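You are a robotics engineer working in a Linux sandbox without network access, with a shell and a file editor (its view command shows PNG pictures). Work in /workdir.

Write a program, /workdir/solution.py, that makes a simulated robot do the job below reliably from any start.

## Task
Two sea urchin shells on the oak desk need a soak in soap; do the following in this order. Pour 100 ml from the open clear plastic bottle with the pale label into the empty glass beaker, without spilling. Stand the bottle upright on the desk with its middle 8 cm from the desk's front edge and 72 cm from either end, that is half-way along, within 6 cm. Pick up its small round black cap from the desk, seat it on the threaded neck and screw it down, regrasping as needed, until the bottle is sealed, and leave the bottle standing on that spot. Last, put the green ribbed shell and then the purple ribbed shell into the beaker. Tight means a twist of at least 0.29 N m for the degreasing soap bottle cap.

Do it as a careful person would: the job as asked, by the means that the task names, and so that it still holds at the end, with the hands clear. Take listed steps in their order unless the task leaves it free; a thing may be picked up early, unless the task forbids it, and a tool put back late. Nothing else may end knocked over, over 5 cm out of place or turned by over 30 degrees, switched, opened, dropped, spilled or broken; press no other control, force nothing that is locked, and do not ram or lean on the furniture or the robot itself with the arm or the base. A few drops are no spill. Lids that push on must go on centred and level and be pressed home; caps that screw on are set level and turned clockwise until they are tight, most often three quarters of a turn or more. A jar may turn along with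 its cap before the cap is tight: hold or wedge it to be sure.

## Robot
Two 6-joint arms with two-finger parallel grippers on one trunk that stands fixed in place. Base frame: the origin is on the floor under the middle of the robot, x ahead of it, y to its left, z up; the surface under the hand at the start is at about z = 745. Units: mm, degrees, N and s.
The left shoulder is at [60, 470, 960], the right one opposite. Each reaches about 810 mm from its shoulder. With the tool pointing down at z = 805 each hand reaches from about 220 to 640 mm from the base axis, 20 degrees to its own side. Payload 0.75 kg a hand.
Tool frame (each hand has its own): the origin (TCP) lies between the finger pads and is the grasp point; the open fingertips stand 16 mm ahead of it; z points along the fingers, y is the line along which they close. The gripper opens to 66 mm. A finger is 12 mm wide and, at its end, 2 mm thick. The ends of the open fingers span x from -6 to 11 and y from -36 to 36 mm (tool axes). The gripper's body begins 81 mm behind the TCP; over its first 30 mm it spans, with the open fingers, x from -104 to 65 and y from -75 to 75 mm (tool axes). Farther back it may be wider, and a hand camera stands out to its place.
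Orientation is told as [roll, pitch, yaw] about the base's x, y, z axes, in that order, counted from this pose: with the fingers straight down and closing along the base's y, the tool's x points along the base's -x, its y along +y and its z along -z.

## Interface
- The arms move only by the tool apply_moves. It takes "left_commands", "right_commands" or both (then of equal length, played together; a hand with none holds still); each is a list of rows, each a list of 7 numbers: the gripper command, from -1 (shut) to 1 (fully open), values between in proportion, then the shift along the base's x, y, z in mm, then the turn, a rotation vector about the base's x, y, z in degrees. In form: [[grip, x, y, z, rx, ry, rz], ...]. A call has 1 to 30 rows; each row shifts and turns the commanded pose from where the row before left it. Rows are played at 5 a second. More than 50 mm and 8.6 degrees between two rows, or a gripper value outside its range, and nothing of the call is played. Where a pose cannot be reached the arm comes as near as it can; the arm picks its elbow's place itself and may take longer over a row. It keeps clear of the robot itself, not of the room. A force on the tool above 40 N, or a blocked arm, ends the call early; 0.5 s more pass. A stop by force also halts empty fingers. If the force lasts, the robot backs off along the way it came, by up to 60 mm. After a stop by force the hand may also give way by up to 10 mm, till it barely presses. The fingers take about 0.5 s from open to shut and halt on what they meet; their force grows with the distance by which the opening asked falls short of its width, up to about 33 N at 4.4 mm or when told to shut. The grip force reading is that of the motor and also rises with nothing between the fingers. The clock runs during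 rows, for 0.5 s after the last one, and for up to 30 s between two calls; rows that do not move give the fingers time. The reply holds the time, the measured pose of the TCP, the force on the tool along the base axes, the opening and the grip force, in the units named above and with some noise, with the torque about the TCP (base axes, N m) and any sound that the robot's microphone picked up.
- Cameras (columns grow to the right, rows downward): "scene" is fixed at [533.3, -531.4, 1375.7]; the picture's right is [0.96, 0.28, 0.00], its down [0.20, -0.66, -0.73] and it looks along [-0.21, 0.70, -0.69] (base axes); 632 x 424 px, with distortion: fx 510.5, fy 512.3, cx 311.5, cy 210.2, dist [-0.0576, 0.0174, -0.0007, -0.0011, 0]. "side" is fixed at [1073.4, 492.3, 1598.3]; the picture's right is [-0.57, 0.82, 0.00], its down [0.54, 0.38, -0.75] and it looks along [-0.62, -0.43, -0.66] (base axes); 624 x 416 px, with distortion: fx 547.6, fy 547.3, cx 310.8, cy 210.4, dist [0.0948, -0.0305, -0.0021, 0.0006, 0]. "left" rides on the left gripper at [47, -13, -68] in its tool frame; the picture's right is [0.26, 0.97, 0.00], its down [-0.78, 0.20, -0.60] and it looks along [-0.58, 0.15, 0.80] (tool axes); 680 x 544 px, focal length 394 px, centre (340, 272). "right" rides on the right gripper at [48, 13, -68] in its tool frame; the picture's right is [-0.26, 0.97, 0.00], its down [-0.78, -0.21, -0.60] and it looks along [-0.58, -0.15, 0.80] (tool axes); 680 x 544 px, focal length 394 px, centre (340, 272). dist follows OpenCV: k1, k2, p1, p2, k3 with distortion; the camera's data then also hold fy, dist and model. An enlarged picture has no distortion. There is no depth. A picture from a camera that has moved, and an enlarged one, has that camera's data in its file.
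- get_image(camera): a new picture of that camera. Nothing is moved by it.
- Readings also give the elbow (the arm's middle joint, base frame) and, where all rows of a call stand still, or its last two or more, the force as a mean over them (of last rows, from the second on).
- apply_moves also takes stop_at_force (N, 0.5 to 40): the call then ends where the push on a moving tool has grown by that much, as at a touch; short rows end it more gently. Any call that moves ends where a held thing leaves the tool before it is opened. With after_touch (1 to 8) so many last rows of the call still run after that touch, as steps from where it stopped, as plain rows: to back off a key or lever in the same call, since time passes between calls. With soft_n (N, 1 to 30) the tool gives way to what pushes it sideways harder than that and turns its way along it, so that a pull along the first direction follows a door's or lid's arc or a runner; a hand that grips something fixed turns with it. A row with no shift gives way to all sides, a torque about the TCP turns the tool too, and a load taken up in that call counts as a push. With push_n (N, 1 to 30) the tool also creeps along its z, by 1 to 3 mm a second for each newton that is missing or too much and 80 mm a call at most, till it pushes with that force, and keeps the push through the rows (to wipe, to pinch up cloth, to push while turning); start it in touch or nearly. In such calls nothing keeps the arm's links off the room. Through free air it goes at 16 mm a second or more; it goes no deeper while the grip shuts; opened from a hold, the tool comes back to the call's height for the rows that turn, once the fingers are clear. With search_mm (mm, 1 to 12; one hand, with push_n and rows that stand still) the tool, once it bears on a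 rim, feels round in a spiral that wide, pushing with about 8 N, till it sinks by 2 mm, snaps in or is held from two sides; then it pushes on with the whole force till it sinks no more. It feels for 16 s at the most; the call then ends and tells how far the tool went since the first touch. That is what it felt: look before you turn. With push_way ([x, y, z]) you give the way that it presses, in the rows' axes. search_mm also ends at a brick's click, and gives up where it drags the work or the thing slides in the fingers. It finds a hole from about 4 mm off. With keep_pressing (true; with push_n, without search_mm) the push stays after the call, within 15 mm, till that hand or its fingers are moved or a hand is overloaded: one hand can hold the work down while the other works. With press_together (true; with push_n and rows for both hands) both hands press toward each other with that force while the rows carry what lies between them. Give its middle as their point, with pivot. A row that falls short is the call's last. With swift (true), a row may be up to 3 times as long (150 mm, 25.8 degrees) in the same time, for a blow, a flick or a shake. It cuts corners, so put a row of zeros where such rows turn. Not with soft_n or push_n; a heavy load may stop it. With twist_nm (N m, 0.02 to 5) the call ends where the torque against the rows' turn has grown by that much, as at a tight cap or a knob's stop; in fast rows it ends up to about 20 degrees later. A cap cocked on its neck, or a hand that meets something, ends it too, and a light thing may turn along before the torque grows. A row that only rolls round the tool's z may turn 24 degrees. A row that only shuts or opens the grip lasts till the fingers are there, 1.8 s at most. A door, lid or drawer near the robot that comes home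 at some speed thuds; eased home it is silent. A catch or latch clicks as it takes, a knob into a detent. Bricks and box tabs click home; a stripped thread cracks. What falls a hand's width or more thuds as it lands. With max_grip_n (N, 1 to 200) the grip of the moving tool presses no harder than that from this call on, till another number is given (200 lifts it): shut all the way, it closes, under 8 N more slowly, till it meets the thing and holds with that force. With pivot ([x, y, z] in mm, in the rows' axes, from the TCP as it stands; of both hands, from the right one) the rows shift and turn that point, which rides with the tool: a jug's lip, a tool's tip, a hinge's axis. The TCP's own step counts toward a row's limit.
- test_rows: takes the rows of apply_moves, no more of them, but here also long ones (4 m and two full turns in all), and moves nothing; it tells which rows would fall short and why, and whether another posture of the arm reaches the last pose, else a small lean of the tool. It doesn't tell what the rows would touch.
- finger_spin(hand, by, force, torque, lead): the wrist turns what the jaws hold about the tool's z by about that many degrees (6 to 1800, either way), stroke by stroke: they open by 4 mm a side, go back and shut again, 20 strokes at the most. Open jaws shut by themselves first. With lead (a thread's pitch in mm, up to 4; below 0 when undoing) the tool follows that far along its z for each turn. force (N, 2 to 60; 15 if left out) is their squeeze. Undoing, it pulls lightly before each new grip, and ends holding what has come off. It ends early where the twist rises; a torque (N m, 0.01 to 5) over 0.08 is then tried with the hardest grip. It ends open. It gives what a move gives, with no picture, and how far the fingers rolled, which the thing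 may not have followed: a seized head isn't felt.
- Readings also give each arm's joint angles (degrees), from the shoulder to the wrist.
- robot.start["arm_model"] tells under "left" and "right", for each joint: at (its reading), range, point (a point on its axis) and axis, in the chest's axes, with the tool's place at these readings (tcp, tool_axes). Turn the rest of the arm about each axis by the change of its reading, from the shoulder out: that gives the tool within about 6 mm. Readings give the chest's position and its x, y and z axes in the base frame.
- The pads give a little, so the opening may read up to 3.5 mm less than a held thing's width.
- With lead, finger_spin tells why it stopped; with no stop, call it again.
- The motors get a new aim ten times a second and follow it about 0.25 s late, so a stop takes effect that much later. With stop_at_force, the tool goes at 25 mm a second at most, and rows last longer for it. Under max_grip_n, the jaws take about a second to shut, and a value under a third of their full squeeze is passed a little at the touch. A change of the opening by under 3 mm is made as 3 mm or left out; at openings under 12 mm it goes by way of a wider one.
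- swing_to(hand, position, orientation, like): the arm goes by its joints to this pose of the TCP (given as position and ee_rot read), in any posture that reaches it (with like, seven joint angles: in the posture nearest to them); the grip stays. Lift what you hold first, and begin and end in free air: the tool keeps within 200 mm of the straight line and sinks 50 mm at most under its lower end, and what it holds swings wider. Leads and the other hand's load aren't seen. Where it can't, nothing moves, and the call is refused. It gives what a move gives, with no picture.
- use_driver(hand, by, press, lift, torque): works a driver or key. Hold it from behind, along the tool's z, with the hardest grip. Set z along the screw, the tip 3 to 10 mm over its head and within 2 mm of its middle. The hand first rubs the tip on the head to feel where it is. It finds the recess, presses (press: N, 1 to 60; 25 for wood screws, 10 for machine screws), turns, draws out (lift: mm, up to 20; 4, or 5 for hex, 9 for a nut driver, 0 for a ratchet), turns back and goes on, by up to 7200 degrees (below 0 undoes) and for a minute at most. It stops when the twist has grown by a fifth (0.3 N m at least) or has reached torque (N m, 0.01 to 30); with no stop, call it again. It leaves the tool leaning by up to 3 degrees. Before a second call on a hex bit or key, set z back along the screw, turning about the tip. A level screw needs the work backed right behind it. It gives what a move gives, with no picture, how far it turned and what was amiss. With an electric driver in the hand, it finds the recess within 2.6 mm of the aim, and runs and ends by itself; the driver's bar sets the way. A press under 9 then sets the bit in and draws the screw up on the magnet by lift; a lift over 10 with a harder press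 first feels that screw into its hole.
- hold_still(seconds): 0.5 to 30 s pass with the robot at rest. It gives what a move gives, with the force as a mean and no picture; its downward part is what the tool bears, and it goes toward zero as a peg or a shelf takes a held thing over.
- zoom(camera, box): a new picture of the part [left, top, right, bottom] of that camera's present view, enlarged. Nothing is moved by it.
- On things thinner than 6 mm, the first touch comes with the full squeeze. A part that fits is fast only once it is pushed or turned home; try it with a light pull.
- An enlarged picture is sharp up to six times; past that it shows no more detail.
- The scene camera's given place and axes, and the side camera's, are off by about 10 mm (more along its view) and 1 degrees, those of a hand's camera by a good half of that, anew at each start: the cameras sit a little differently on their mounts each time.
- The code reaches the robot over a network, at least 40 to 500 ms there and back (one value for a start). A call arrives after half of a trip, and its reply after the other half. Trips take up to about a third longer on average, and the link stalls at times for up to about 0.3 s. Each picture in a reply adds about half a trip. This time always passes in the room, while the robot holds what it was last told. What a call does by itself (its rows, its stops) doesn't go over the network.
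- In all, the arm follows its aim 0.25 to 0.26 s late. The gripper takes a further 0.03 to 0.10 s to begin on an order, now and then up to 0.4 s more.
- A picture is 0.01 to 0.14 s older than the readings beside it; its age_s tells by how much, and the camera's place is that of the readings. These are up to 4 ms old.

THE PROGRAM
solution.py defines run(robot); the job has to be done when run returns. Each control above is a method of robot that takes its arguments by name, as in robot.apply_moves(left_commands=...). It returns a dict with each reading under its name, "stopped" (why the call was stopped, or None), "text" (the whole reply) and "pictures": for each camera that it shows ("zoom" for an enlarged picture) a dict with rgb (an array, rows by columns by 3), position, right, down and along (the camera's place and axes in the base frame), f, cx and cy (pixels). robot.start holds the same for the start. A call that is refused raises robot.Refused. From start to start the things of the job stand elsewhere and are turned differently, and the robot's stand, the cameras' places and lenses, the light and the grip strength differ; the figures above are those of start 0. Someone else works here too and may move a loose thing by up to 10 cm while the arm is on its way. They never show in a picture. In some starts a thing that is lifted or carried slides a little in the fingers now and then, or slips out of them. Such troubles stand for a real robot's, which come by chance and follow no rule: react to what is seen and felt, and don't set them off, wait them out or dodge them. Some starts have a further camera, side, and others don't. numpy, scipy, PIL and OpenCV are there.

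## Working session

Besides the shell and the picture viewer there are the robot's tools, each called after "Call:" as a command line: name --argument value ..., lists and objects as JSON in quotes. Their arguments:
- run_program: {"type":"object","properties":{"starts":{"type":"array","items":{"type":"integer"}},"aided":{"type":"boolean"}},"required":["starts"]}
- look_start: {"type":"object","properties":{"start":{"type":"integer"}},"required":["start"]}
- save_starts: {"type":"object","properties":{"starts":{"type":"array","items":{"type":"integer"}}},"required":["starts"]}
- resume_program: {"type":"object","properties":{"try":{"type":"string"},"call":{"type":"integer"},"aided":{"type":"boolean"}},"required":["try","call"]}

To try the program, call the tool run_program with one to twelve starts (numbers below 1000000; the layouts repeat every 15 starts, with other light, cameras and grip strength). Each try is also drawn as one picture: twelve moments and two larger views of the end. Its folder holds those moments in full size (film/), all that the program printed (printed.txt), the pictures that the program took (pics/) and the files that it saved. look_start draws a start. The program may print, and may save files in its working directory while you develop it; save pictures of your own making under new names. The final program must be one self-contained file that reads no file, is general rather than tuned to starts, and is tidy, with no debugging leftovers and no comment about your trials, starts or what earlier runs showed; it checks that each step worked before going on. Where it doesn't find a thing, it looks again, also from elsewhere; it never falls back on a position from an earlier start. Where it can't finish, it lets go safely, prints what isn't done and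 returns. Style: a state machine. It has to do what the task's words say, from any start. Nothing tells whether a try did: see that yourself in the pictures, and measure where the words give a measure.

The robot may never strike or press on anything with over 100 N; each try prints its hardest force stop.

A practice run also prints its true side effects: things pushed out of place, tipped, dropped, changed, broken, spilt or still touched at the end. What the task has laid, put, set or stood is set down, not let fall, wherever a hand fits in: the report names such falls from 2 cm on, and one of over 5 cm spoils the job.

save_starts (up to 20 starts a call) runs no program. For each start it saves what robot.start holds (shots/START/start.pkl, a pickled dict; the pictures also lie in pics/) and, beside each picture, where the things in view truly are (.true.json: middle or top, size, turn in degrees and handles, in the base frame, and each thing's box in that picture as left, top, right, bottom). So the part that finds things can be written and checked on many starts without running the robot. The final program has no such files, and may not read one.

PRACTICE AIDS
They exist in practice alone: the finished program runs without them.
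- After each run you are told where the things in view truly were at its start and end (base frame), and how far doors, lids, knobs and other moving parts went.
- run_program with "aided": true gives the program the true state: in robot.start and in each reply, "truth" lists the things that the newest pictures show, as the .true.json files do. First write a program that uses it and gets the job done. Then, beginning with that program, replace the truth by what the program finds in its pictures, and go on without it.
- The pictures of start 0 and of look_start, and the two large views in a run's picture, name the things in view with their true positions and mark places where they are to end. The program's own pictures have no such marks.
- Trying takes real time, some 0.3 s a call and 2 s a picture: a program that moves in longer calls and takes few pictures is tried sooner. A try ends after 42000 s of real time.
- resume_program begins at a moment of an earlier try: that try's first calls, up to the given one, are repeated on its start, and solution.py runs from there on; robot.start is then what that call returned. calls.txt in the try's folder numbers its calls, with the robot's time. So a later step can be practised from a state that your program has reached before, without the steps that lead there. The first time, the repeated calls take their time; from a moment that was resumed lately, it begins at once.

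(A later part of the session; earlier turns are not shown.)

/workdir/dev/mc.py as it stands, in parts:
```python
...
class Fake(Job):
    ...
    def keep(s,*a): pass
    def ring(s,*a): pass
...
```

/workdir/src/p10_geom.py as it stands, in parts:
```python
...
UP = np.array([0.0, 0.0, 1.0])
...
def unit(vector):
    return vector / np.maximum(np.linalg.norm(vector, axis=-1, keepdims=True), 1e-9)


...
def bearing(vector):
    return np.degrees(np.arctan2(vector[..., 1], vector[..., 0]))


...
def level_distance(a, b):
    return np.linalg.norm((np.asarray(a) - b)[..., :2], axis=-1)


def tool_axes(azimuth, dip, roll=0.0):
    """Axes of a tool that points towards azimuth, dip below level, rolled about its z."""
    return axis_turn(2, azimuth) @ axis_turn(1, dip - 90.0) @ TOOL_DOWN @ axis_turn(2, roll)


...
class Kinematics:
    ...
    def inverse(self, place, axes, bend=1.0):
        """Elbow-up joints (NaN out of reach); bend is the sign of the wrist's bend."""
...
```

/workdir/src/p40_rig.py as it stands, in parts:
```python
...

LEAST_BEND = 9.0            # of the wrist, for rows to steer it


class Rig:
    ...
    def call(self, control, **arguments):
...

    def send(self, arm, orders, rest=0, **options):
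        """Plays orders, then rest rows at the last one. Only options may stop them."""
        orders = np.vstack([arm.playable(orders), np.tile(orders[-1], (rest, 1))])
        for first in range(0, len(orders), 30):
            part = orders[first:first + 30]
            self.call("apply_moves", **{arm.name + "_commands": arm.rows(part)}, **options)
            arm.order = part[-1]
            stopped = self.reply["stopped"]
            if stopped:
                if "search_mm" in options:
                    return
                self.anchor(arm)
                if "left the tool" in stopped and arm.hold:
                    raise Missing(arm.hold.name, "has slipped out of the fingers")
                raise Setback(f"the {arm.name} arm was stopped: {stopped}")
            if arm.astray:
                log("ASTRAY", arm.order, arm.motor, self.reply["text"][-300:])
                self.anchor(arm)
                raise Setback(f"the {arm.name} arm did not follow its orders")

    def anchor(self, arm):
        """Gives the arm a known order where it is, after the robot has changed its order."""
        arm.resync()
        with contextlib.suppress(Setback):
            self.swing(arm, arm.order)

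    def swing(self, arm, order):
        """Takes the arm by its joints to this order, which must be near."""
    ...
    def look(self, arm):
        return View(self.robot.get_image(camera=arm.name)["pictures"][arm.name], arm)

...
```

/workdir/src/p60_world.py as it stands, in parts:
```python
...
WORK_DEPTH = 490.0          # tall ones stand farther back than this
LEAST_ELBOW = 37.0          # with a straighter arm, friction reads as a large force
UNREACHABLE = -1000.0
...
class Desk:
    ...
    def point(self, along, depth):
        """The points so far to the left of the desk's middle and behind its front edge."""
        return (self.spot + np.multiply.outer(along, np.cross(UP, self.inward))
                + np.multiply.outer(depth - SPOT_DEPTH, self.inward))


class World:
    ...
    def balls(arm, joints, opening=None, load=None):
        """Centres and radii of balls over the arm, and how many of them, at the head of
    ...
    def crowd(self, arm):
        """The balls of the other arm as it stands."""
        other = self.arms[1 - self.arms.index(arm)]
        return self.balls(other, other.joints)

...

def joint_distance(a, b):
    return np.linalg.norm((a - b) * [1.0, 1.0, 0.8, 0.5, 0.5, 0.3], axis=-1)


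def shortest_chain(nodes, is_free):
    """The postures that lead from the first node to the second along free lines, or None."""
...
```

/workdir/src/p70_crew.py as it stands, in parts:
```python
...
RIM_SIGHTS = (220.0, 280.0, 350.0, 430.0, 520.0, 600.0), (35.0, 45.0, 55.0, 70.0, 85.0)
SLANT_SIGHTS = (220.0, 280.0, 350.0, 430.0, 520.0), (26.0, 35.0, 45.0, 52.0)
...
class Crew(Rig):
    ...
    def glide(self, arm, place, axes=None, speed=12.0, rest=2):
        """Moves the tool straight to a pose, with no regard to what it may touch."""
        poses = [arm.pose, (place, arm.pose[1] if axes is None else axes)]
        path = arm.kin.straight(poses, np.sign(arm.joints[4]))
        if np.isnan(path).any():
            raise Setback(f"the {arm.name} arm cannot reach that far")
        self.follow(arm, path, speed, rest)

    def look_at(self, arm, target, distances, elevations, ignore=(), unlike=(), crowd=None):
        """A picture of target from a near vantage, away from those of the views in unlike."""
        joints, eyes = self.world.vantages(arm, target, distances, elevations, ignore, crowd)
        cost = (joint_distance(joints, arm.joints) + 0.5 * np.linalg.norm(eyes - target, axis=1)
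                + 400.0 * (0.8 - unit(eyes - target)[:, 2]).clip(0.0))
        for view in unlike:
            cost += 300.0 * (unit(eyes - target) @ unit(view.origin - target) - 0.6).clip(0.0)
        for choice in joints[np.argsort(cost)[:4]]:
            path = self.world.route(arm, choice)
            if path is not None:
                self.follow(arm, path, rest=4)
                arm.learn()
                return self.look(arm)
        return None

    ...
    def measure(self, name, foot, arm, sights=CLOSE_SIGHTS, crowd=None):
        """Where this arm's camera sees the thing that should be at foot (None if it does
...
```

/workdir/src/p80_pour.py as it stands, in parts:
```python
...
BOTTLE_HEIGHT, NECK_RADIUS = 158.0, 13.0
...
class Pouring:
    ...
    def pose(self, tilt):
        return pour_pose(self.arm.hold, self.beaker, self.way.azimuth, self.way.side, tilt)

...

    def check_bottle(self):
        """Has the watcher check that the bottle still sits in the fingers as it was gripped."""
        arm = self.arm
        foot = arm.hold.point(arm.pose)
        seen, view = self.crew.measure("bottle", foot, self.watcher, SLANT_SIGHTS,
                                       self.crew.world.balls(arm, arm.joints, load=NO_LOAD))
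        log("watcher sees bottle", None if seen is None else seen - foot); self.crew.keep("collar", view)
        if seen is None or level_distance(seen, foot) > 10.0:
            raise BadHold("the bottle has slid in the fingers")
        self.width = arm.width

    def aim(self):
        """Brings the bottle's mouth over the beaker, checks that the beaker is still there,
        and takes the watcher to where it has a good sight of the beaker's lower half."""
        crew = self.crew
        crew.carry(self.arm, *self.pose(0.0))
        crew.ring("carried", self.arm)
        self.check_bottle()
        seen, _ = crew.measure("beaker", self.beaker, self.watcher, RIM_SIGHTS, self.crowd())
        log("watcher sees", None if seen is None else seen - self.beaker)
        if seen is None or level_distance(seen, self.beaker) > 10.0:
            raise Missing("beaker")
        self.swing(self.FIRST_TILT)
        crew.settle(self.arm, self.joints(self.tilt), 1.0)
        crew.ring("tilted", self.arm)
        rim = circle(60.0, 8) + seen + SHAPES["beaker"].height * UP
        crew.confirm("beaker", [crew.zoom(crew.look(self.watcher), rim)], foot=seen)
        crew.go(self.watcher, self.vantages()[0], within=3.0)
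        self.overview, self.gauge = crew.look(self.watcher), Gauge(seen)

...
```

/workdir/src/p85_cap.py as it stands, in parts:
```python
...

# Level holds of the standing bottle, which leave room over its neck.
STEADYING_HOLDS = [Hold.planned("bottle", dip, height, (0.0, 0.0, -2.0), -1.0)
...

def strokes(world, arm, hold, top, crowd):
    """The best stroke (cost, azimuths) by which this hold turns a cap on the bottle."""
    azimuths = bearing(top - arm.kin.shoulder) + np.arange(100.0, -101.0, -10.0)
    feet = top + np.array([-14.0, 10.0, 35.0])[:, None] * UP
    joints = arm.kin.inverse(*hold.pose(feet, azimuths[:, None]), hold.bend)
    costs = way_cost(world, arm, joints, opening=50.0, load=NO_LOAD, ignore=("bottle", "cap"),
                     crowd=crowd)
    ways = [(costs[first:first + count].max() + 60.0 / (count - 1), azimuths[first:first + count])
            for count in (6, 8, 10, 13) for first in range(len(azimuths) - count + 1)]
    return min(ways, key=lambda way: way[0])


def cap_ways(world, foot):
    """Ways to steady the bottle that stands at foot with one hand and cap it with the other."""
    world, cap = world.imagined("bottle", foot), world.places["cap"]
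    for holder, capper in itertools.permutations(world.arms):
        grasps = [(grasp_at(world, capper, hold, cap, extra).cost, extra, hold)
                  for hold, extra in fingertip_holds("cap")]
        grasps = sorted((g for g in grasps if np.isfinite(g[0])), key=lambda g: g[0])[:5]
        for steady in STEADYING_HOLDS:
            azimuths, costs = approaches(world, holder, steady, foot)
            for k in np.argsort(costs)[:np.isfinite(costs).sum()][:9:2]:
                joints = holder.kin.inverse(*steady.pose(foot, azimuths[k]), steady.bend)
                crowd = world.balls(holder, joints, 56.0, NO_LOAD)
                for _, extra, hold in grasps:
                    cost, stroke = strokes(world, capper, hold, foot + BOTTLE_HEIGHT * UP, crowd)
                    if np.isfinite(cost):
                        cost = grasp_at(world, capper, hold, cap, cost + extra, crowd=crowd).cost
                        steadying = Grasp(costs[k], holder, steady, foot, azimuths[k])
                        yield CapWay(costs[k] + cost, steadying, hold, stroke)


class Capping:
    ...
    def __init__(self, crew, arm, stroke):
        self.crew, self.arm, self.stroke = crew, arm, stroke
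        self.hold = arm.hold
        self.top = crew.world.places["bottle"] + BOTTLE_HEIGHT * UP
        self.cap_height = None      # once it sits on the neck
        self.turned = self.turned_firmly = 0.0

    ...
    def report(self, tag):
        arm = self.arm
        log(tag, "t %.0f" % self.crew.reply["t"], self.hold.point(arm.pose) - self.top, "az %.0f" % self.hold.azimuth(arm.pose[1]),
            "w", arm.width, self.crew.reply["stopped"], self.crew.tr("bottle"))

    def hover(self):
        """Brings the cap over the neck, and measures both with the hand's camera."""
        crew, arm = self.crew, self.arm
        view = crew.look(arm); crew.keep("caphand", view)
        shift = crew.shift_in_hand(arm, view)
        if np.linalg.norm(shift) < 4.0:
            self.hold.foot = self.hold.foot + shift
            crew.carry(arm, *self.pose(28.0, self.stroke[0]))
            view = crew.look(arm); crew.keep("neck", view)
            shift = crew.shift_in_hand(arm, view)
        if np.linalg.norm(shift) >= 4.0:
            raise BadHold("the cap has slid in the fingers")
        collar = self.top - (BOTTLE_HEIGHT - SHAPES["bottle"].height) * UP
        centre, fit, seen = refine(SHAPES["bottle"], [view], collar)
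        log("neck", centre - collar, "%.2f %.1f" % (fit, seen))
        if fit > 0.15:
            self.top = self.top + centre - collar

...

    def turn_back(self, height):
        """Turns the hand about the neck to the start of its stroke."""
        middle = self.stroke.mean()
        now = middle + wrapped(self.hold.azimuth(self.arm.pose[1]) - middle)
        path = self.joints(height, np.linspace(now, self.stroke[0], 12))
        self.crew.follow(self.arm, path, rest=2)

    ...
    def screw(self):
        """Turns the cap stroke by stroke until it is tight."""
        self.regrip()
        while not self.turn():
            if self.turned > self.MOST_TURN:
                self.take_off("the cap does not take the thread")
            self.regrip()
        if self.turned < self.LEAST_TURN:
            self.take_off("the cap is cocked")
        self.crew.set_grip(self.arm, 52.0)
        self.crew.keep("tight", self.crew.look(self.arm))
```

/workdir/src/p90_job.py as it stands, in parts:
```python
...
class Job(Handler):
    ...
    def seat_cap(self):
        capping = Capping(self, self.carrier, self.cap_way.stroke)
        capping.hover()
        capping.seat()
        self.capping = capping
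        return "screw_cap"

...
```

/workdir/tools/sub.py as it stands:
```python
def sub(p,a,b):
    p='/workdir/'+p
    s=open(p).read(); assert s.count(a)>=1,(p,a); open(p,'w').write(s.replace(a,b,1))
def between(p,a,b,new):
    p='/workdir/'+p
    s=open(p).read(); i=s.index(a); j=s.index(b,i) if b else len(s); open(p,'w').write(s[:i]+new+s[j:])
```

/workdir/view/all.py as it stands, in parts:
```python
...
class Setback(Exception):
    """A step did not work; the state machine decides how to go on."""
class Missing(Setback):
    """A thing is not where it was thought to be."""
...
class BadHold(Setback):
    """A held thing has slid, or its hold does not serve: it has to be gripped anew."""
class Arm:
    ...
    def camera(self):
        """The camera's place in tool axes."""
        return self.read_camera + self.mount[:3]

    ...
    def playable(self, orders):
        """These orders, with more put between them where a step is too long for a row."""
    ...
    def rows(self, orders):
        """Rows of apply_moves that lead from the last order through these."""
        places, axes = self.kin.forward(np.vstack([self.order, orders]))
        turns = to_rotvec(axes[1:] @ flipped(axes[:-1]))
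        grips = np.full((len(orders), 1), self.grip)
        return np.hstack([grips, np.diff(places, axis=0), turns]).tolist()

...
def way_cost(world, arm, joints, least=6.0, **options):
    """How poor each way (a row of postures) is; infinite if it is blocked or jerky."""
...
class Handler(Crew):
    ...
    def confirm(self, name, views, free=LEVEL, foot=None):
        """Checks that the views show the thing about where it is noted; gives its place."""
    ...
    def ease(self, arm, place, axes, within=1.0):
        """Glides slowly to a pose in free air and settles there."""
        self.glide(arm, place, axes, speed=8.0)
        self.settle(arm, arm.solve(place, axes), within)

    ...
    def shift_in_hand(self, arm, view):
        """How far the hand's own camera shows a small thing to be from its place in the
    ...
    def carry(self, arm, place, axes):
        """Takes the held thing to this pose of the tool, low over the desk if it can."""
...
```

```bash
cd /workdir; cat > /tmp/e6.py <<'E'
from sub import *
between('src/p40_rig.py','    def send(self','    def anchor(','''    def send(self, arm, orders, rest=0, **options):
        """Plays orders, then rest rows at the last one. The friction of an outstretched arm
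        can read as a force that stops it; then it goes on from there, a few times at most."""
        orders, stops = np.vstack([orders, np.tile(orders[-1], (rest, 1))]), 0
        while len(orders):
            part, orders = np.split(arm.playable(orders), [30])
            self.call("apply_moves", **{arm.name + "_commands": arm.rows(part)}, **options)
            arm.order = part[-1]
            why = self.reply["stopped"] or (arm.astray and "it did not follow its orders")
            if why:
                log("STOP", why[:60], arm.order, arm.motor)
                self.anchor(arm)
                stops += 1
                if "left the tool" in why and arm.hold:
                    raise Missing(arm.hold.name, "has slipped out of the fingers")
                if "force" not in why or arm.joints[2] > BENT_ELBOW or stops > 5:
                    raise Setback(f"the {arm.name} arm was stopped: {why}")
                orders = np.vstack([part[joint_distance(part, arm.order).argmin():], orders])

    def feel_down(self, arm):
        """Presses down lightly and feels round until what the hand holds sinks."""
        self.call("apply_moves", **{arm.name + "_commands": arm.rows([arm.order] * 4)},
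                  push_n=10.0, search_mm=6.0, push_way=[0, 0, -1])
        log(self.reply["stopped"], self.reply["text"].splitlines()[-1])
        self.anchor(arm)

''')
sub('src/p40_rig.py','LEAST_BEND = 9.0            # of the wrist, for rows to steer it\n','LEAST_BEND = 9.0            # of the wrist, for rows to steer it\nBENT_ELBOW = 65.0           # with a straighter arm, friction reads as a large force\n')
sub('src/p60_world.py','LEAST_ELBOW = 37.0          # with a straighter arm, friction reads as a large force','LEAST_ELBOW = 37.0')
sub('src/p60_world.py','''def joint_distance(a, b):
    return np.linalg.norm((a - b) * [1.0, 1.0, 0.8, 0.5, 0.5, 0.3], axis=-1)


''','')
sub('src/p10_geom.py','def tool_axes(','''def joint_distance(a, b):
    return np.linalg.norm((a - b) * [1.0, 1.0, 0.8, 0.5, 0.5, 0.3], axis=-1)


def tool_axes(''')
sub('src/p70_crew.py','''                + 400.0 * (0.8 - unit(eyes - target)[:, 2]).clip(0.0))''','''                + 400.0 * (0.8 - unit(eyes - target)[:, 2]).clip(0.0)
                + 3.0 * (BENT_ELBOW - joints[:, 2]).clip(0.0))''')
# capping
between('src/p85_cap.py','def strokes(','def cap_ways(','''def sighting_pose(arm, hold, top, azimuth):
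    """The tool's pose in which its camera sees the bottle's collar past the held cap."""
    axes = hold.pose(top, azimuth)[1]
    return top - COLLAR_DEPTH * UP - axes @ (arm.camera * [1, 0.3, 1] + [-32.0, 0.0, 175.0]), axes


def strokes(world, arm, hold, top, crowd):
    """The best stroke (cost, azimuths) by which this hold turns a cap on the bottle."""
    azimuths = bearing(top - arm.kin.shoulder) + np.arange(100.0, -101.0, -10.0)
    feet = top + np.array([-14.0, 10.0, 35.0])[:, None] * UP
    joints = arm.kin.inverse(*hold.pose(feet, azimuths[:, None]), hold.bend)
    sighting = arm.kin.inverse(*sighting_pose(arm, hold, top, azimuths[:, None]), hold.bend)
    costs, to_sight = (way_cost(world, arm, way, opening=50.0, load=NO_LOAD, crowd=crowd,
                                ignore=("bottle", "cap"))
                       for way in (joints, np.hstack([joints[:, -1:], sighting])))
    ways = [(costs[first:first + count].max() + 0.2 * to_sight[first] + 60.0 / (count - 1),
             azimuths[first:first + count])
            for count in (6, 8, 10, 13) for first in range(len(azimuths) - count + 1)]
    return min(ways, key=lambda way: way[0])


''')
sub('src/p85_cap.py','# Level holds of the standing','COLLAR_DEPTH = BOTTLE_HEIGHT - SHAPES["bottle"].height\n# Level holds of the standing')
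between('src/p85_cap.py','    def hover(self):','    def turn_back(','''    def measure(self):
        """Measures the cap in the fingers and the bottle's neck with the hand's camera."""
        crew, arm = self.crew, self.arm
        self.check_cap(crew.look(arm), 1.0)
        crew.carry(arm, *sighting_pose(arm, self.hold, self.top, self.stroke[0]))
        view = crew.look(arm); crew.keep("neck", view)
        self.check_cap(view, 0.5)
        foot = crew.confirm("bottle", [view], foot=self.top - BOTTLE_HEIGHT * UP)
        self.top = foot + BOTTLE_HEIGHT * UP

    def check_cap(self, view, trust):
        shift = self.crew.shift_in_hand(self.arm, view)
        if np.linalg.norm(shift) > 4.0:
            raise BadHold("the cap has slid in the fingers")
        self.hold.foot = self.hold.foot + trust * shift

    def lower(self):
        """Lowers the cap, and tells whether it has slid over the neck. If it bears on the
        rim, the hand feels for the way."""
        crew, arm, azimuth = self.crew, self.arm, self.stroke[0]
        crew.ease(arm, *self.pose(20.0, azimuth), within=1.5)
        crew.ease(arm, *self.pose(5.0, azimuth), within=0.6)
        self.report("over"); crew.keep("over", crew.look(arm))
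        crew.glide(arm, *self.pose(-8.0, azimuth), speed=2.5, rest=3)
        self.report("first")
        if self.height < -3.5:
            crew.glide(arm, *self.pose(-14.0, azimuth), speed=2.5, rest=3)
        self.report("seated")
        if self.height > self.SEATED:
            crew.feel_down(arm)
            self.report("searched")
            self.top[:2] = (self.top + self.hold.point(arm.pose))[:2] / 2.0
        return self.height < self.SEATED

    def seat(self):
        """Sets the cap on the neck."""
        for _ in range(2):
            self.measure()
            if self.lower():
                self.arm.hold, self.cap_height = None, self.height
                return
            self.take_off()
        raise BadHold("the cap does not slide over the neck")

    def take_off(self):
        """Turns the cap back and lifts it off."""
        self.arm.hold = self.hold
        self.turn_back(self.height)
        self.crew.glide(self.arm, *self.pose(28.0, self.stroke[0]), speed=6.0)

''')
sub('src/p85_cap.py','''                self.take_off("the cap does not take the thread")''','''                self.take_off()
                raise BadHold("the cap does not take the thread")''')
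sub('src/p85_cap.py','''            self.take_off("the cap is cocked")''','''            self.take_off()
            raise BadHold("the cap is cocked")''')
sub('src/p85_cap.py','''        self.top = crew.world.places["bottle"] + BOTTLE_HEIGHT * UP''','''        self.top = np.r_[crew.world.places["bottle"][:2], arm.hold.taken_from[2] + BOTTLE_HEIGHT]''')
# pour checks
between('src/p80_pour.py','    def check_bottle(self):','        self.swing(self.FIRST_TILT)','''    def check_places(self):
        """Has the watcher check that the beaker is still there, and that the bottle sits in
        the fingers as it was gripped. Gives the beaker's place as the watcher sees it."""
        crew, arm = self.crew, self.arm
        foot = arm.hold.point(arm.pose)
        bottle, view = crew.measure("bottle", foot, self.watcher, SLANT_SIGHTS,
                                 crew.world.balls(arm, arm.joints, load=NO_LOAD))
        log("watcher sees bottle", None if bottle is None else bottle - foot); crew.keep("collar", view)
        beaker, _ = crew.measure("beaker", self.beaker, self.watcher, RIM_SIGHTS, self.crowd())
        log("watcher sees", None if beaker is None else beaker - self.beaker)
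        if beaker is None or level_distance(beaker, self.beaker) > 12.0:
            raise Missing("beaker")
        if bottle is None or level_distance([foot, foot + beaker - self.beaker], bottle).min() > 9.0:
            raise BadHold("the bottle has slid in the fingers")
        self.width = arm.width
        return beaker

    def aim(self):
        """Brings the bottle's mouth over the beaker, and takes the watcher to where it has a
        good sight of the beaker's lower half."""
        crew = self.crew
        crew.carry(self.arm, *self.pose(0.0))
        crew.ring("carried", self.arm)
        seen = self.check_places()
''')
sub('src/p90_job.py','        capping.hover()\n','')
E
PYTHONPATH=tools python /tmp/e6.py; sed -n '/def recover/,/def end_pouring/p' src/p90_job.py
```

```text
    def recover(self, state, trouble):
        """Clears the empty hands away, lays down what has slid, finds what is missing, and
        gives the state to go on in."""
        missing = trouble.name if isinstance(trouble, Missing) else None
        if self.carrier and self.carrier.hold.name == missing:
            self.withdraw(self.carrier)
        self.end_pouring(rise=70.0 * (missing == "beaker"))
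        if missing == "bottle":
            self.holder = None
        for arm in self.arms:
            if arm not in self.busy:
                self.withdraw(arm)
        if self.carrier and (isinstance(trouble, BadHold) or state in self.FETCHED_BY.values()):
            self.put_back(self.carrier)
        if missing in SHELLS and state != "take_shell":
            return "check_shell"
        if missing and not self.search(missing, self.busy):
            raise Setback(f"the {missing} was not found")
        if self.carrier:
            return {"pour": "aim_bottle", "screw_cap": "seat_cap"}.get(state, state)
        if state == "screw_cap" and "cap" in self.world.places:
            return "take_cap"
        return self.FETCHED_BY.get(state, state)

    def end_pouring(self, rise=0.0):
```

```bash
cd /workdir && wc -l src/*.py dev/*.py tools/*.py && cat src/p00_head.py src/p10_geom.py src/p20_arm.py
```

```text
    25 src/p00_head.py
   158 src/p10_geom.py
   176 src/p20_arm.py
   108 src/p30_calib.py
   130 src/p40_rig.py
   215 src/p50_sight.py
   200 src/p60_world.py
   181 src/p70_crew.py
   137 src/p75_hold.py
   129 src/p78_handle.py
   243 src/p80_pour.py
   195 src/p85_cap.py
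    83 src/p88_shell.py
   291 src/p90_job.py
    11 dev/cal_all.py
    50 dev/errs.py
    33 dev/fit.py
    37 dev/kin.py
   101 dev/lib.py
    97 dev/mc.py
     8 dev/mkcache.py
    90 dev/sfm.py
     9 dev/t_a.py
    12 dev/t_cal.py
    19 dev/t_crop.py
    44 dev/t_desk.py
     7 dev/t_edge.py
    10 dev/t_f.py
     9 dev/t_find.py
    18 dev/t_g2.py
     8 dev/t_g3.py
    16 dev/t_g4.py
    21 dev/t_g5.py
    32 dev/t_g6.py
     6 dev/t_g7.py
     5 dev/t_gauge.py
    17 dev/t_grip.py
    10 dev/t_head.py
     8 dev/t_k.py
    21 dev/t_kin.py
    18 dev/t_map.py
    11 dev/t_mc1.py
    15 dev/t_mc2.py
    14 dev/t_mouth.py
    16 dev/t_obj.py
    19 dev/t_obs.py
    13 dev/t_own.py
    16 dev/t_plan.py
     6 dev/t_plan2.py
    13 dev/t_plate.py
    28 dev/t_prof.py
     7 dev/t_pv.py
    14 dev/t_pv2.py
    16 dev/t_reach.py
    20 dev/t_rep.py
    18 dev/t_rep2.py
    13 dev/t_rep3.py
    52 dev/t_rich.py
     9 dev/t_rim.py
     5 dev/t_show.py
    12 dev/t_unroll.py
    14 dev/t_w.py
     5 dev/t_z.py
    14 tools/mont.py
     6 tools/sub.py
    10 tools/summ.py
  3354 total
"""Pour soap into a beaker, stand and cap the bottle, and put two shells in to soak.

The hand cameras first calibrate the arms (the zero errors of the joints and the
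cameras' mounts), so that things can be measured and reached to about a millimetre.
A state machine (class Job) then does the steps in turn and checks each of them.
Units are mm, degrees, N and ml; places are in the robot's base frame.
"""
import collections
import contextlib
import copy
import itertools
from dataclasses import dataclass, replace

import cv2
import numpy as np
from scipy import ndimage, sparse
from scipy.optimize import least_squares
from scipy.sparse.csgraph import dijkstra
from scipy.spatial.distance import cdist
from scipy.spatial.transform import Rotation


POUR_ML = 100.0
DESK_HEIGHT, DESK_LENGTH = 745.0, 1440.0
SPOT_DEPTH = 80.0           # the bottle is to stand this far from the desk's front edge

# ---------------------------------------------------------------------------
# Geometry
# ---------------------------------------------------------------------------

UP = np.array([0.0, 0.0, 1.0])
LEVEL = np.eye(3)[:2]                       # the two level directions
TOOL_DOWN = np.diag([-1.0, 1.0, -1.0])      # the tool's axes at orientation [0, 0, 0]


def axis_turn(axis, angle):
    """Rotation about base axis 0, 1 or 2; angle may be an array."""
    angle = np.radians(angle)
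    cos, sin = np.cos(angle), np.sin(angle)
    i, j = (axis + 1) % 3, (axis + 2) % 3
    turn = np.zeros(np.shape(angle) + (3, 3))
    turn[..., axis, axis] = 1.0
    turn[..., i, i] = turn[..., j, j] = cos
    turn[..., j, i], turn[..., i, j] = sin, -sin
    return turn


def from_rotvec(vector):
    return Rotation.from_rotvec(np.array(vector, float), degrees=True).as_matrix()


def to_rotvec(turn):
    return Rotation.from_matrix(turn).as_rotvec(degrees=True)


def flipped(matrix):
    return np.swapaxes(matrix, -1, -2)


def to_turned(axes):
    """Angles between the successive orientations of a stack."""
    return np.linalg.norm(to_rotvec(axes[1:] @ flipped(axes[:-1])), axis=1)


def unit(vector):
    return vector / np.maximum(np.linalg.norm(vector, axis=-1, keepdims=True), 1e-9)


def heading(angle):
    """Level unit vector at this angle from the base's x."""
    angle = np.radians(angle)
    return np.stack([np.cos(angle), np.sin(angle), np.zeros_like(angle)], axis=-1)


def bearing(vector):
    return np.degrees(np.arctan2(vector[..., 1], vector[..., 0]))


def wrapped(angle):
    return (angle + 180.0) % 360.0 - 180.0


def level_distance(a, b):
    return np.linalg.norm((np.asarray(a) - b)[..., :2], axis=-1)


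def joint_distance(a, b):
    return np.linalg.norm((a - b) * [1.0, 1.0, 0.8, 0.5, 0.5, 0.3], axis=-1)


def tool_axes(azimuth, dip, roll=0.0):
    """Axes of a tool that points towards azimuth, dip below level, rolled about its z."""
    return axis_turn(2, azimuth) @ axis_turn(1, dip - 90.0) @ TOOL_DOWN @ axis_turn(2, roll)


def grid(*values):
    """Every combination of the given values, as one flat array for each."""
    return [part.ravel() for part in np.meshgrid(*map(np.float64, values), indexing="ij")]


class Kinematics:
    """Closed-form kinematics of one arm. Joint vectors have six angles, counted the
    same way round on both arms; all methods also take stacks of them."""

    USED = [0, 1, 3, 4, 5, 6]               # of the seven joint readings
    FLANGE = np.array([[0.0, 0.0, 1.0], [0.0, 1.0, 0.0], [-1.0, 0.0, 0.0]])

    def __init__(self, model, chest):
        points = np.array(model["point"]) + chest
        self.shoulder, elbow, wrist = points[1], points[3], points[5]
        mirror = np.sign(model["axis"][0][2])
        self.signs = np.array([mirror, 1.0, 1.0, mirror, 1.0, mirror])
        self.limits = np.sort(np.array(model["range"])[self.USED] * self.signs[:, None])
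        self.upper_arm = np.linalg.norm(elbow - self.shoulder)
        self.forearm = np.linalg.norm(wrist - elbow)
        self.hand = np.linalg.norm(np.array(model["tcp"]) + chest - wrist)
        lean = np.degrees(np.arccos((elbow - self.shoulder)[2] / self.upper_arm))
        ahead = (elbow - self.shoulder) @ heading(mirror * model["at"][0])
        self.crank = np.copysign(lean, ahead) - model["at"][1]

    def from_reading(self, angles):
        return np.array(angles, float)[self.USED] * self.signs

    def to_reading(self, joints):
        return np.insert(joints * self.signs, 2, 0.0).tolist()

    def chain(self, joints):
        """TCP, tool axes, and the elbow's and the wrist's places."""
        joints = np.moveaxis(np.asarray(joints, float), -1, 0)
        waist = axis_turn(2, joints[0])
        upper = waist @ axis_turn(1, joints[1] + self.crank)
        fore = waist @ axis_turn(1, joints[1] + joints[2] - 90.0)
        elbow = self.shoulder + self.upper_arm * upper[..., 2]
        wrist = elbow + self.forearm * fore[..., 0]
        axes = (fore @ axis_turn(0, joints[3]) @ axis_turn(1, joints[4])
                @ axis_turn(0, joints[5]) @ self.FLANGE)
        return wrist + self.hand * axes[..., 2], axes, elbow, wrist

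    def forward(self, joints):
        return self.chain(joints)[:2]

    def inverse(self, place, axes, bend=1.0):
        """Elbow-up joints (NaN out of reach); bend is the sign of the wrist's bend."""
        span = place - self.hand * axes[..., 2] - self.shoulder
        out, far = np.hypot(span[..., 0], span[..., 1]), np.linalg.norm(span, axis=-1)
        a, b = self.upper_arm, self.forearm
        with np.errstate(invalid="ignore"):
            at_shoulder = np.degrees(np.arccos((a * a + far * far - b * b) / (2 * a * far)))
            at_elbow = np.degrees(np.arccos((a * a + b * b - far * far) / (2 * a * b)))
        waist = bearing(span)
        shoulder = np.degrees(np.arctan2(out, span[..., 2])) - at_shoulder - self.crank
        elbow = 180.0 - at_elbow + self.crank
        fore = axis_turn(2, waist) @ axis_turn(1, shoulder + elbow - 90.0)
        rest = flipped(fore) @ axes @ self.FLANGE.T
        roll = np.arctan2(bend * rest[..., 1, 0], -bend * rest[..., 2, 0])
        pitch = bend * np.arccos(np.clip(rest[..., 0, 0], -1.0, 1.0))
        spin = np.arctan2(bend * rest[..., 0, 1], bend * rest[..., 0, 2])
        return np.stack([waist, shoulder, elbow, *np.degrees([roll, pitch, spin])], axis=-1)

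    def straight(self, poses, bend):
        """Closely spaced joints on the straight lines through these (place, axes)."""
        parts = []
        for (start, start_axes), (end, end_axes) in zip(poses, poses[1:]):
            turn = to_rotvec(end_axes @ start_axes.T)
            count = int(max(np.linalg.norm(end - start), 2.0 * np.linalg.norm(turn)) / 6.0) + 2
            share = np.linspace(0.0, 1.0, count)[1:, None]
            parts.append(self.inverse(start + share * (end - start),
                                      from_rotvec(share * turn) @ start_axes, bend))
        return np.vstack(parts)

    def weight_torques(self, joints):
        """Rough torque (N m) that the arm's own weight puts on each joint."""
        _, axes, elbow, wrist = self.chain(joints)
        hinge = heading(joints[0] + 90.0)
        along = unit(wrist - elbow)
        spindles = [UP, hinge, hinge, along, from_rotvec(along * joints[3]) @ hinge, axes[:, 2]]
        pivots = [self.shoulder, self.shoulder, elbow, wrist, wrist, wrist]
        masses = [(0.0, self.shoulder), (0.8, 0.32 * self.shoulder + 0.68 * elbow),
                  (0.8, 0.65 * elbow + 0.35 * wrist), (0.3, 0.16 * elbow + 0.84 * wrist),
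                  (0.4, wrist + 47.0 * axes[:, 2]), (0.85, wrist + axes @ [-20.0, 0.0, 115.0])]
        return np.array([sum(-9.81e-3 * kg * np.cross(at - pivots[j], UP) @ spindles[j]
                             for kg, at in masses[j:]) for j in range(6)])


# ---------------------------------------------------------------------------
# Arms and cameras
# ---------------------------------------------------------------------------

NO_LOAD = np.zeros((0, 4))
BEST_SIGHT = np.array([18.0, 0.0, 16.0])    # the hand's camera looks past this, tool axes


class Setback(Exception):
    """A step did not work; the state machine decides how to go on."""


class Missing(Setback):
    """A thing is not where it was thought to be."""

    def __init__(self, name, how="is no longer where it was"):
        super().__init__(f"the {name} {how}")
        self.name = name


class BadHold(Setback):
    """A held thing has slid, or its hold does not serve: it has to be gripped anew."""


class Arm:
    """What is known of one arm: its readings, its calibration and its last order.

    The joints are soft and sticky, so each order leads the wanted angle by the joint's
    sag and friction. What that estimate misses is learnt from the readings."""

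    SAG = np.array([0.0, 0.13, 0.075, 0.4, 0.3, 0.0])           # degrees per N m
    STICK = np.array([0.10, 0.45, 0.38, 0.13, 0.18, 0.14])      # degrees
    STICK_PER_LOAD = np.array([0.0, 0.055, 0.0, 0.0, 0.0, 0.0])
    MOST_EXTRA_LEAD = 1.5

    def __init__(self, name, start):
        self.name = name
        self.side = 1.0 if name == "left" else -1.0
        self.kin = Kinematics(start["arm_model"][name], np.array(start["chest position"]))
        self.zero = np.zeros(6)             # true joint angles less the readings
        self.mount = np.zeros(6)            # the camera's true shift and turn, tool axes
        self.grip = 1.0
        self.hold = None                    # how a held thing sits in the fingers
        self.home = self.kin.inverse(np.array([300.0, self.side * 480.0, 1100.0]), TOOL_DOWN)
        self.way = np.ones(6)               # which way each joint last moved
        self.extra_lead = np.zeros((2, 6))  # learnt, for moving down and up
        self.read(start)
        self.resync()
        place, axes = self.pose
        self.read_camera = (start["pictures"][name]["position"] - place) @ axes

    def read(self, reply):
        self.read_place = np.array(reply[self.name + "_position"], float)
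        self.width = reply[self.name + "_width"]
        self.force = np.array(reply.get(self.name + "_mean force", reply[self.name + "_force"]))
        self.moment = np.array(reply[self.name + "_moment"])
        motor = self.kin.from_reading(reply[self.name + "_joint angles"])
        places = self.kin.forward(motor + np.vstack([np.zeros(6), 0.1 * np.eye(6)]))[0]
        slopes = (places[1:] - places[0]).T / 0.1
        self.motor = motor + np.linalg.pinv(slopes) @ (self.read_place - places[0])

    def resync(self):
        """Takes up the order anew after the robot has changed it by itself."""
        self.order = self.motor - self.SAG * self.kin.weight_torques(self.motor)

    @property
    def joints(self):
        return self.motor + self.zero

    @property
    def pose(self):
        return self.kin.forward(self.joints)

    @property
    def load(self):
        """Balls over what the hand holds, tool axes."""
        return self.hold.load if self.hold else NO_LOAD

    @property
    def camera(self):
        """The camera's place in tool axes."""
        return self.read_camera + self.mount[:3]

    def solve(self, place, axes):
        """Joints for this pose in the arm's present posture."""
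        return self.kin.inverse(place, axes, np.sign(self.joints[4]))

    def lead(self, motor, way):
        weight = self.kin.weight_torques(motor)
        stick = self.STICK + self.STICK_PER_LOAD * np.abs(weight)
        return way * stick - self.SAG * weight + np.where(way > 0, *self.extra_lead[::-1])

    def orders_along(self, path):
        """The orders that make the joints follow a path of true angles."""
        orders, last = [], self.motor
        for motor in np.asarray(path) - self.zero:
            moves = np.abs(motor - last) > 0.03
            self.way = np.where(moves, np.sign(motor - last), self.way)
            last = np.where(moves, motor, last)
            orders.append(motor + self.lead(motor, self.way))
        return np.array(orders)

    def learn(self):
        """Called at rest in free air: keeps what the last lead lacked."""
        missed = self.order - self.motor - self.lead(self.motor, self.way)
        self.extra_lead[(self.way > 0).astype(int), np.arange(6)] += 0.8 * missed
        self.extra_lead = self.extra_lead.clip(-self.MOST_EXTRA_LEAD, self.MOST_EXTRA_LEAD)

    @property
    def astray(self):
        """Whether the tool is far from where its order should have taken it."""
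        sagged = self.order + self.SAG * self.kin.weight_torques(self.motor)
        places, axes = self.kin.forward(np.array([sagged, self.motor]))
        return np.linalg.norm(places[1] - places[0]) > 60.0 or to_turned(axes)[0] > 12.0

    def playable(self, orders):
        """These orders, with more put between them where a step is too long for a row."""
        chain = np.vstack([self.order, orders])
        places, axes = self.kin.forward(chain)
        sizes = np.maximum(np.linalg.norm(np.diff(places, axis=0), axis=1) / 46.0,
                           to_turned(axes) / 8.2)
        return np.vstack([np.linspace(a, b, int(size) + 2)[1:]
                          for a, b, size in zip(chain, chain[1:], sizes)])

    def rows(self, orders):
        """Rows of apply_moves that lead from the last order through these."""
        places, axes = self.kin.forward(np.vstack([self.order, orders]))
        turns = to_rotvec(axes[1:] @ flipped(axes[:-1]))
        grips = np.full((len(orders), 1), self.grip)
        return np.hstack([grips, np.diff(places, axis=0), turns]).tolist()

    def true_camera(self, motor, origin, axes, errors=None):
        """Where the hand's camera truly is, given its place as read (also for stacks)."""
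        zero, mount = (self.zero, self.mount) if errors is None else (errors[:6], errors[6:])
        read_place, read_axes = self.kin.forward(motor)
        place, tool = self.kin.forward(motor + zero)
        offset = np.einsum("...ji,...j->...i", read_axes, origin - read_place) + mount[:3]
        return (place + np.einsum("...ij,...j->...i", tool, offset),
                tool @ from_rotvec(mount[3:]) @ flipped(read_axes) @ axes)


class View:
    """One picture with its pinhole camera."""

    def __init__(self, picture, arm=None):
        self.rgb = np.ascontiguousarray(picture["rgb"])
        self.focal = np.array([picture["f"], picture.get("fy", picture["f"])], float)
        self.centre = np.array([picture["cx"], picture["cy"]]) - 0.5
        if np.any(picture.get("dist", 0.0)):
            matrix = np.vstack([np.column_stack([np.diag(self.focal), self.centre]), UP])
            self.rgb = cv2.undistort(self.rgb, matrix, np.array(picture["dist"], float))
        axes = np.column_stack([picture["right"], picture["down"], picture["along"]])
        self.read_origin = np.array(picture["position"], float)
        self.read_axes = Rotation.from_matrix(axes).as_matrix()
        self.arm = arm
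        if arm:
            self.motor, self.width = arm.motor, arm.width
        self.place()

    def place(self):
        """Sets the camera's pose from the arm's present calibration."""
        self.origin, self.axes, self.tones = self.read_origin, self.read_axes, None
        if self.arm:
            self.origin, self.axes = self.arm.true_camera(self.motor, self.origin, self.axes)

    def project(self, points):
        local = (np.asarray(points, float) - self.origin) @ self.axes
        depth = local[..., 2:]
        return np.where(depth > 1.0, local[..., :2] / np.maximum(depth, 1.0) * self.focal
                        + self.centre, -1e5)

    def local_rays(self, pixels):
        flat = (np.asarray(pixels, float) - self.centre) / self.focal
        return unit(np.concatenate([flat, np.ones_like(flat[..., :1])], axis=-1))
```

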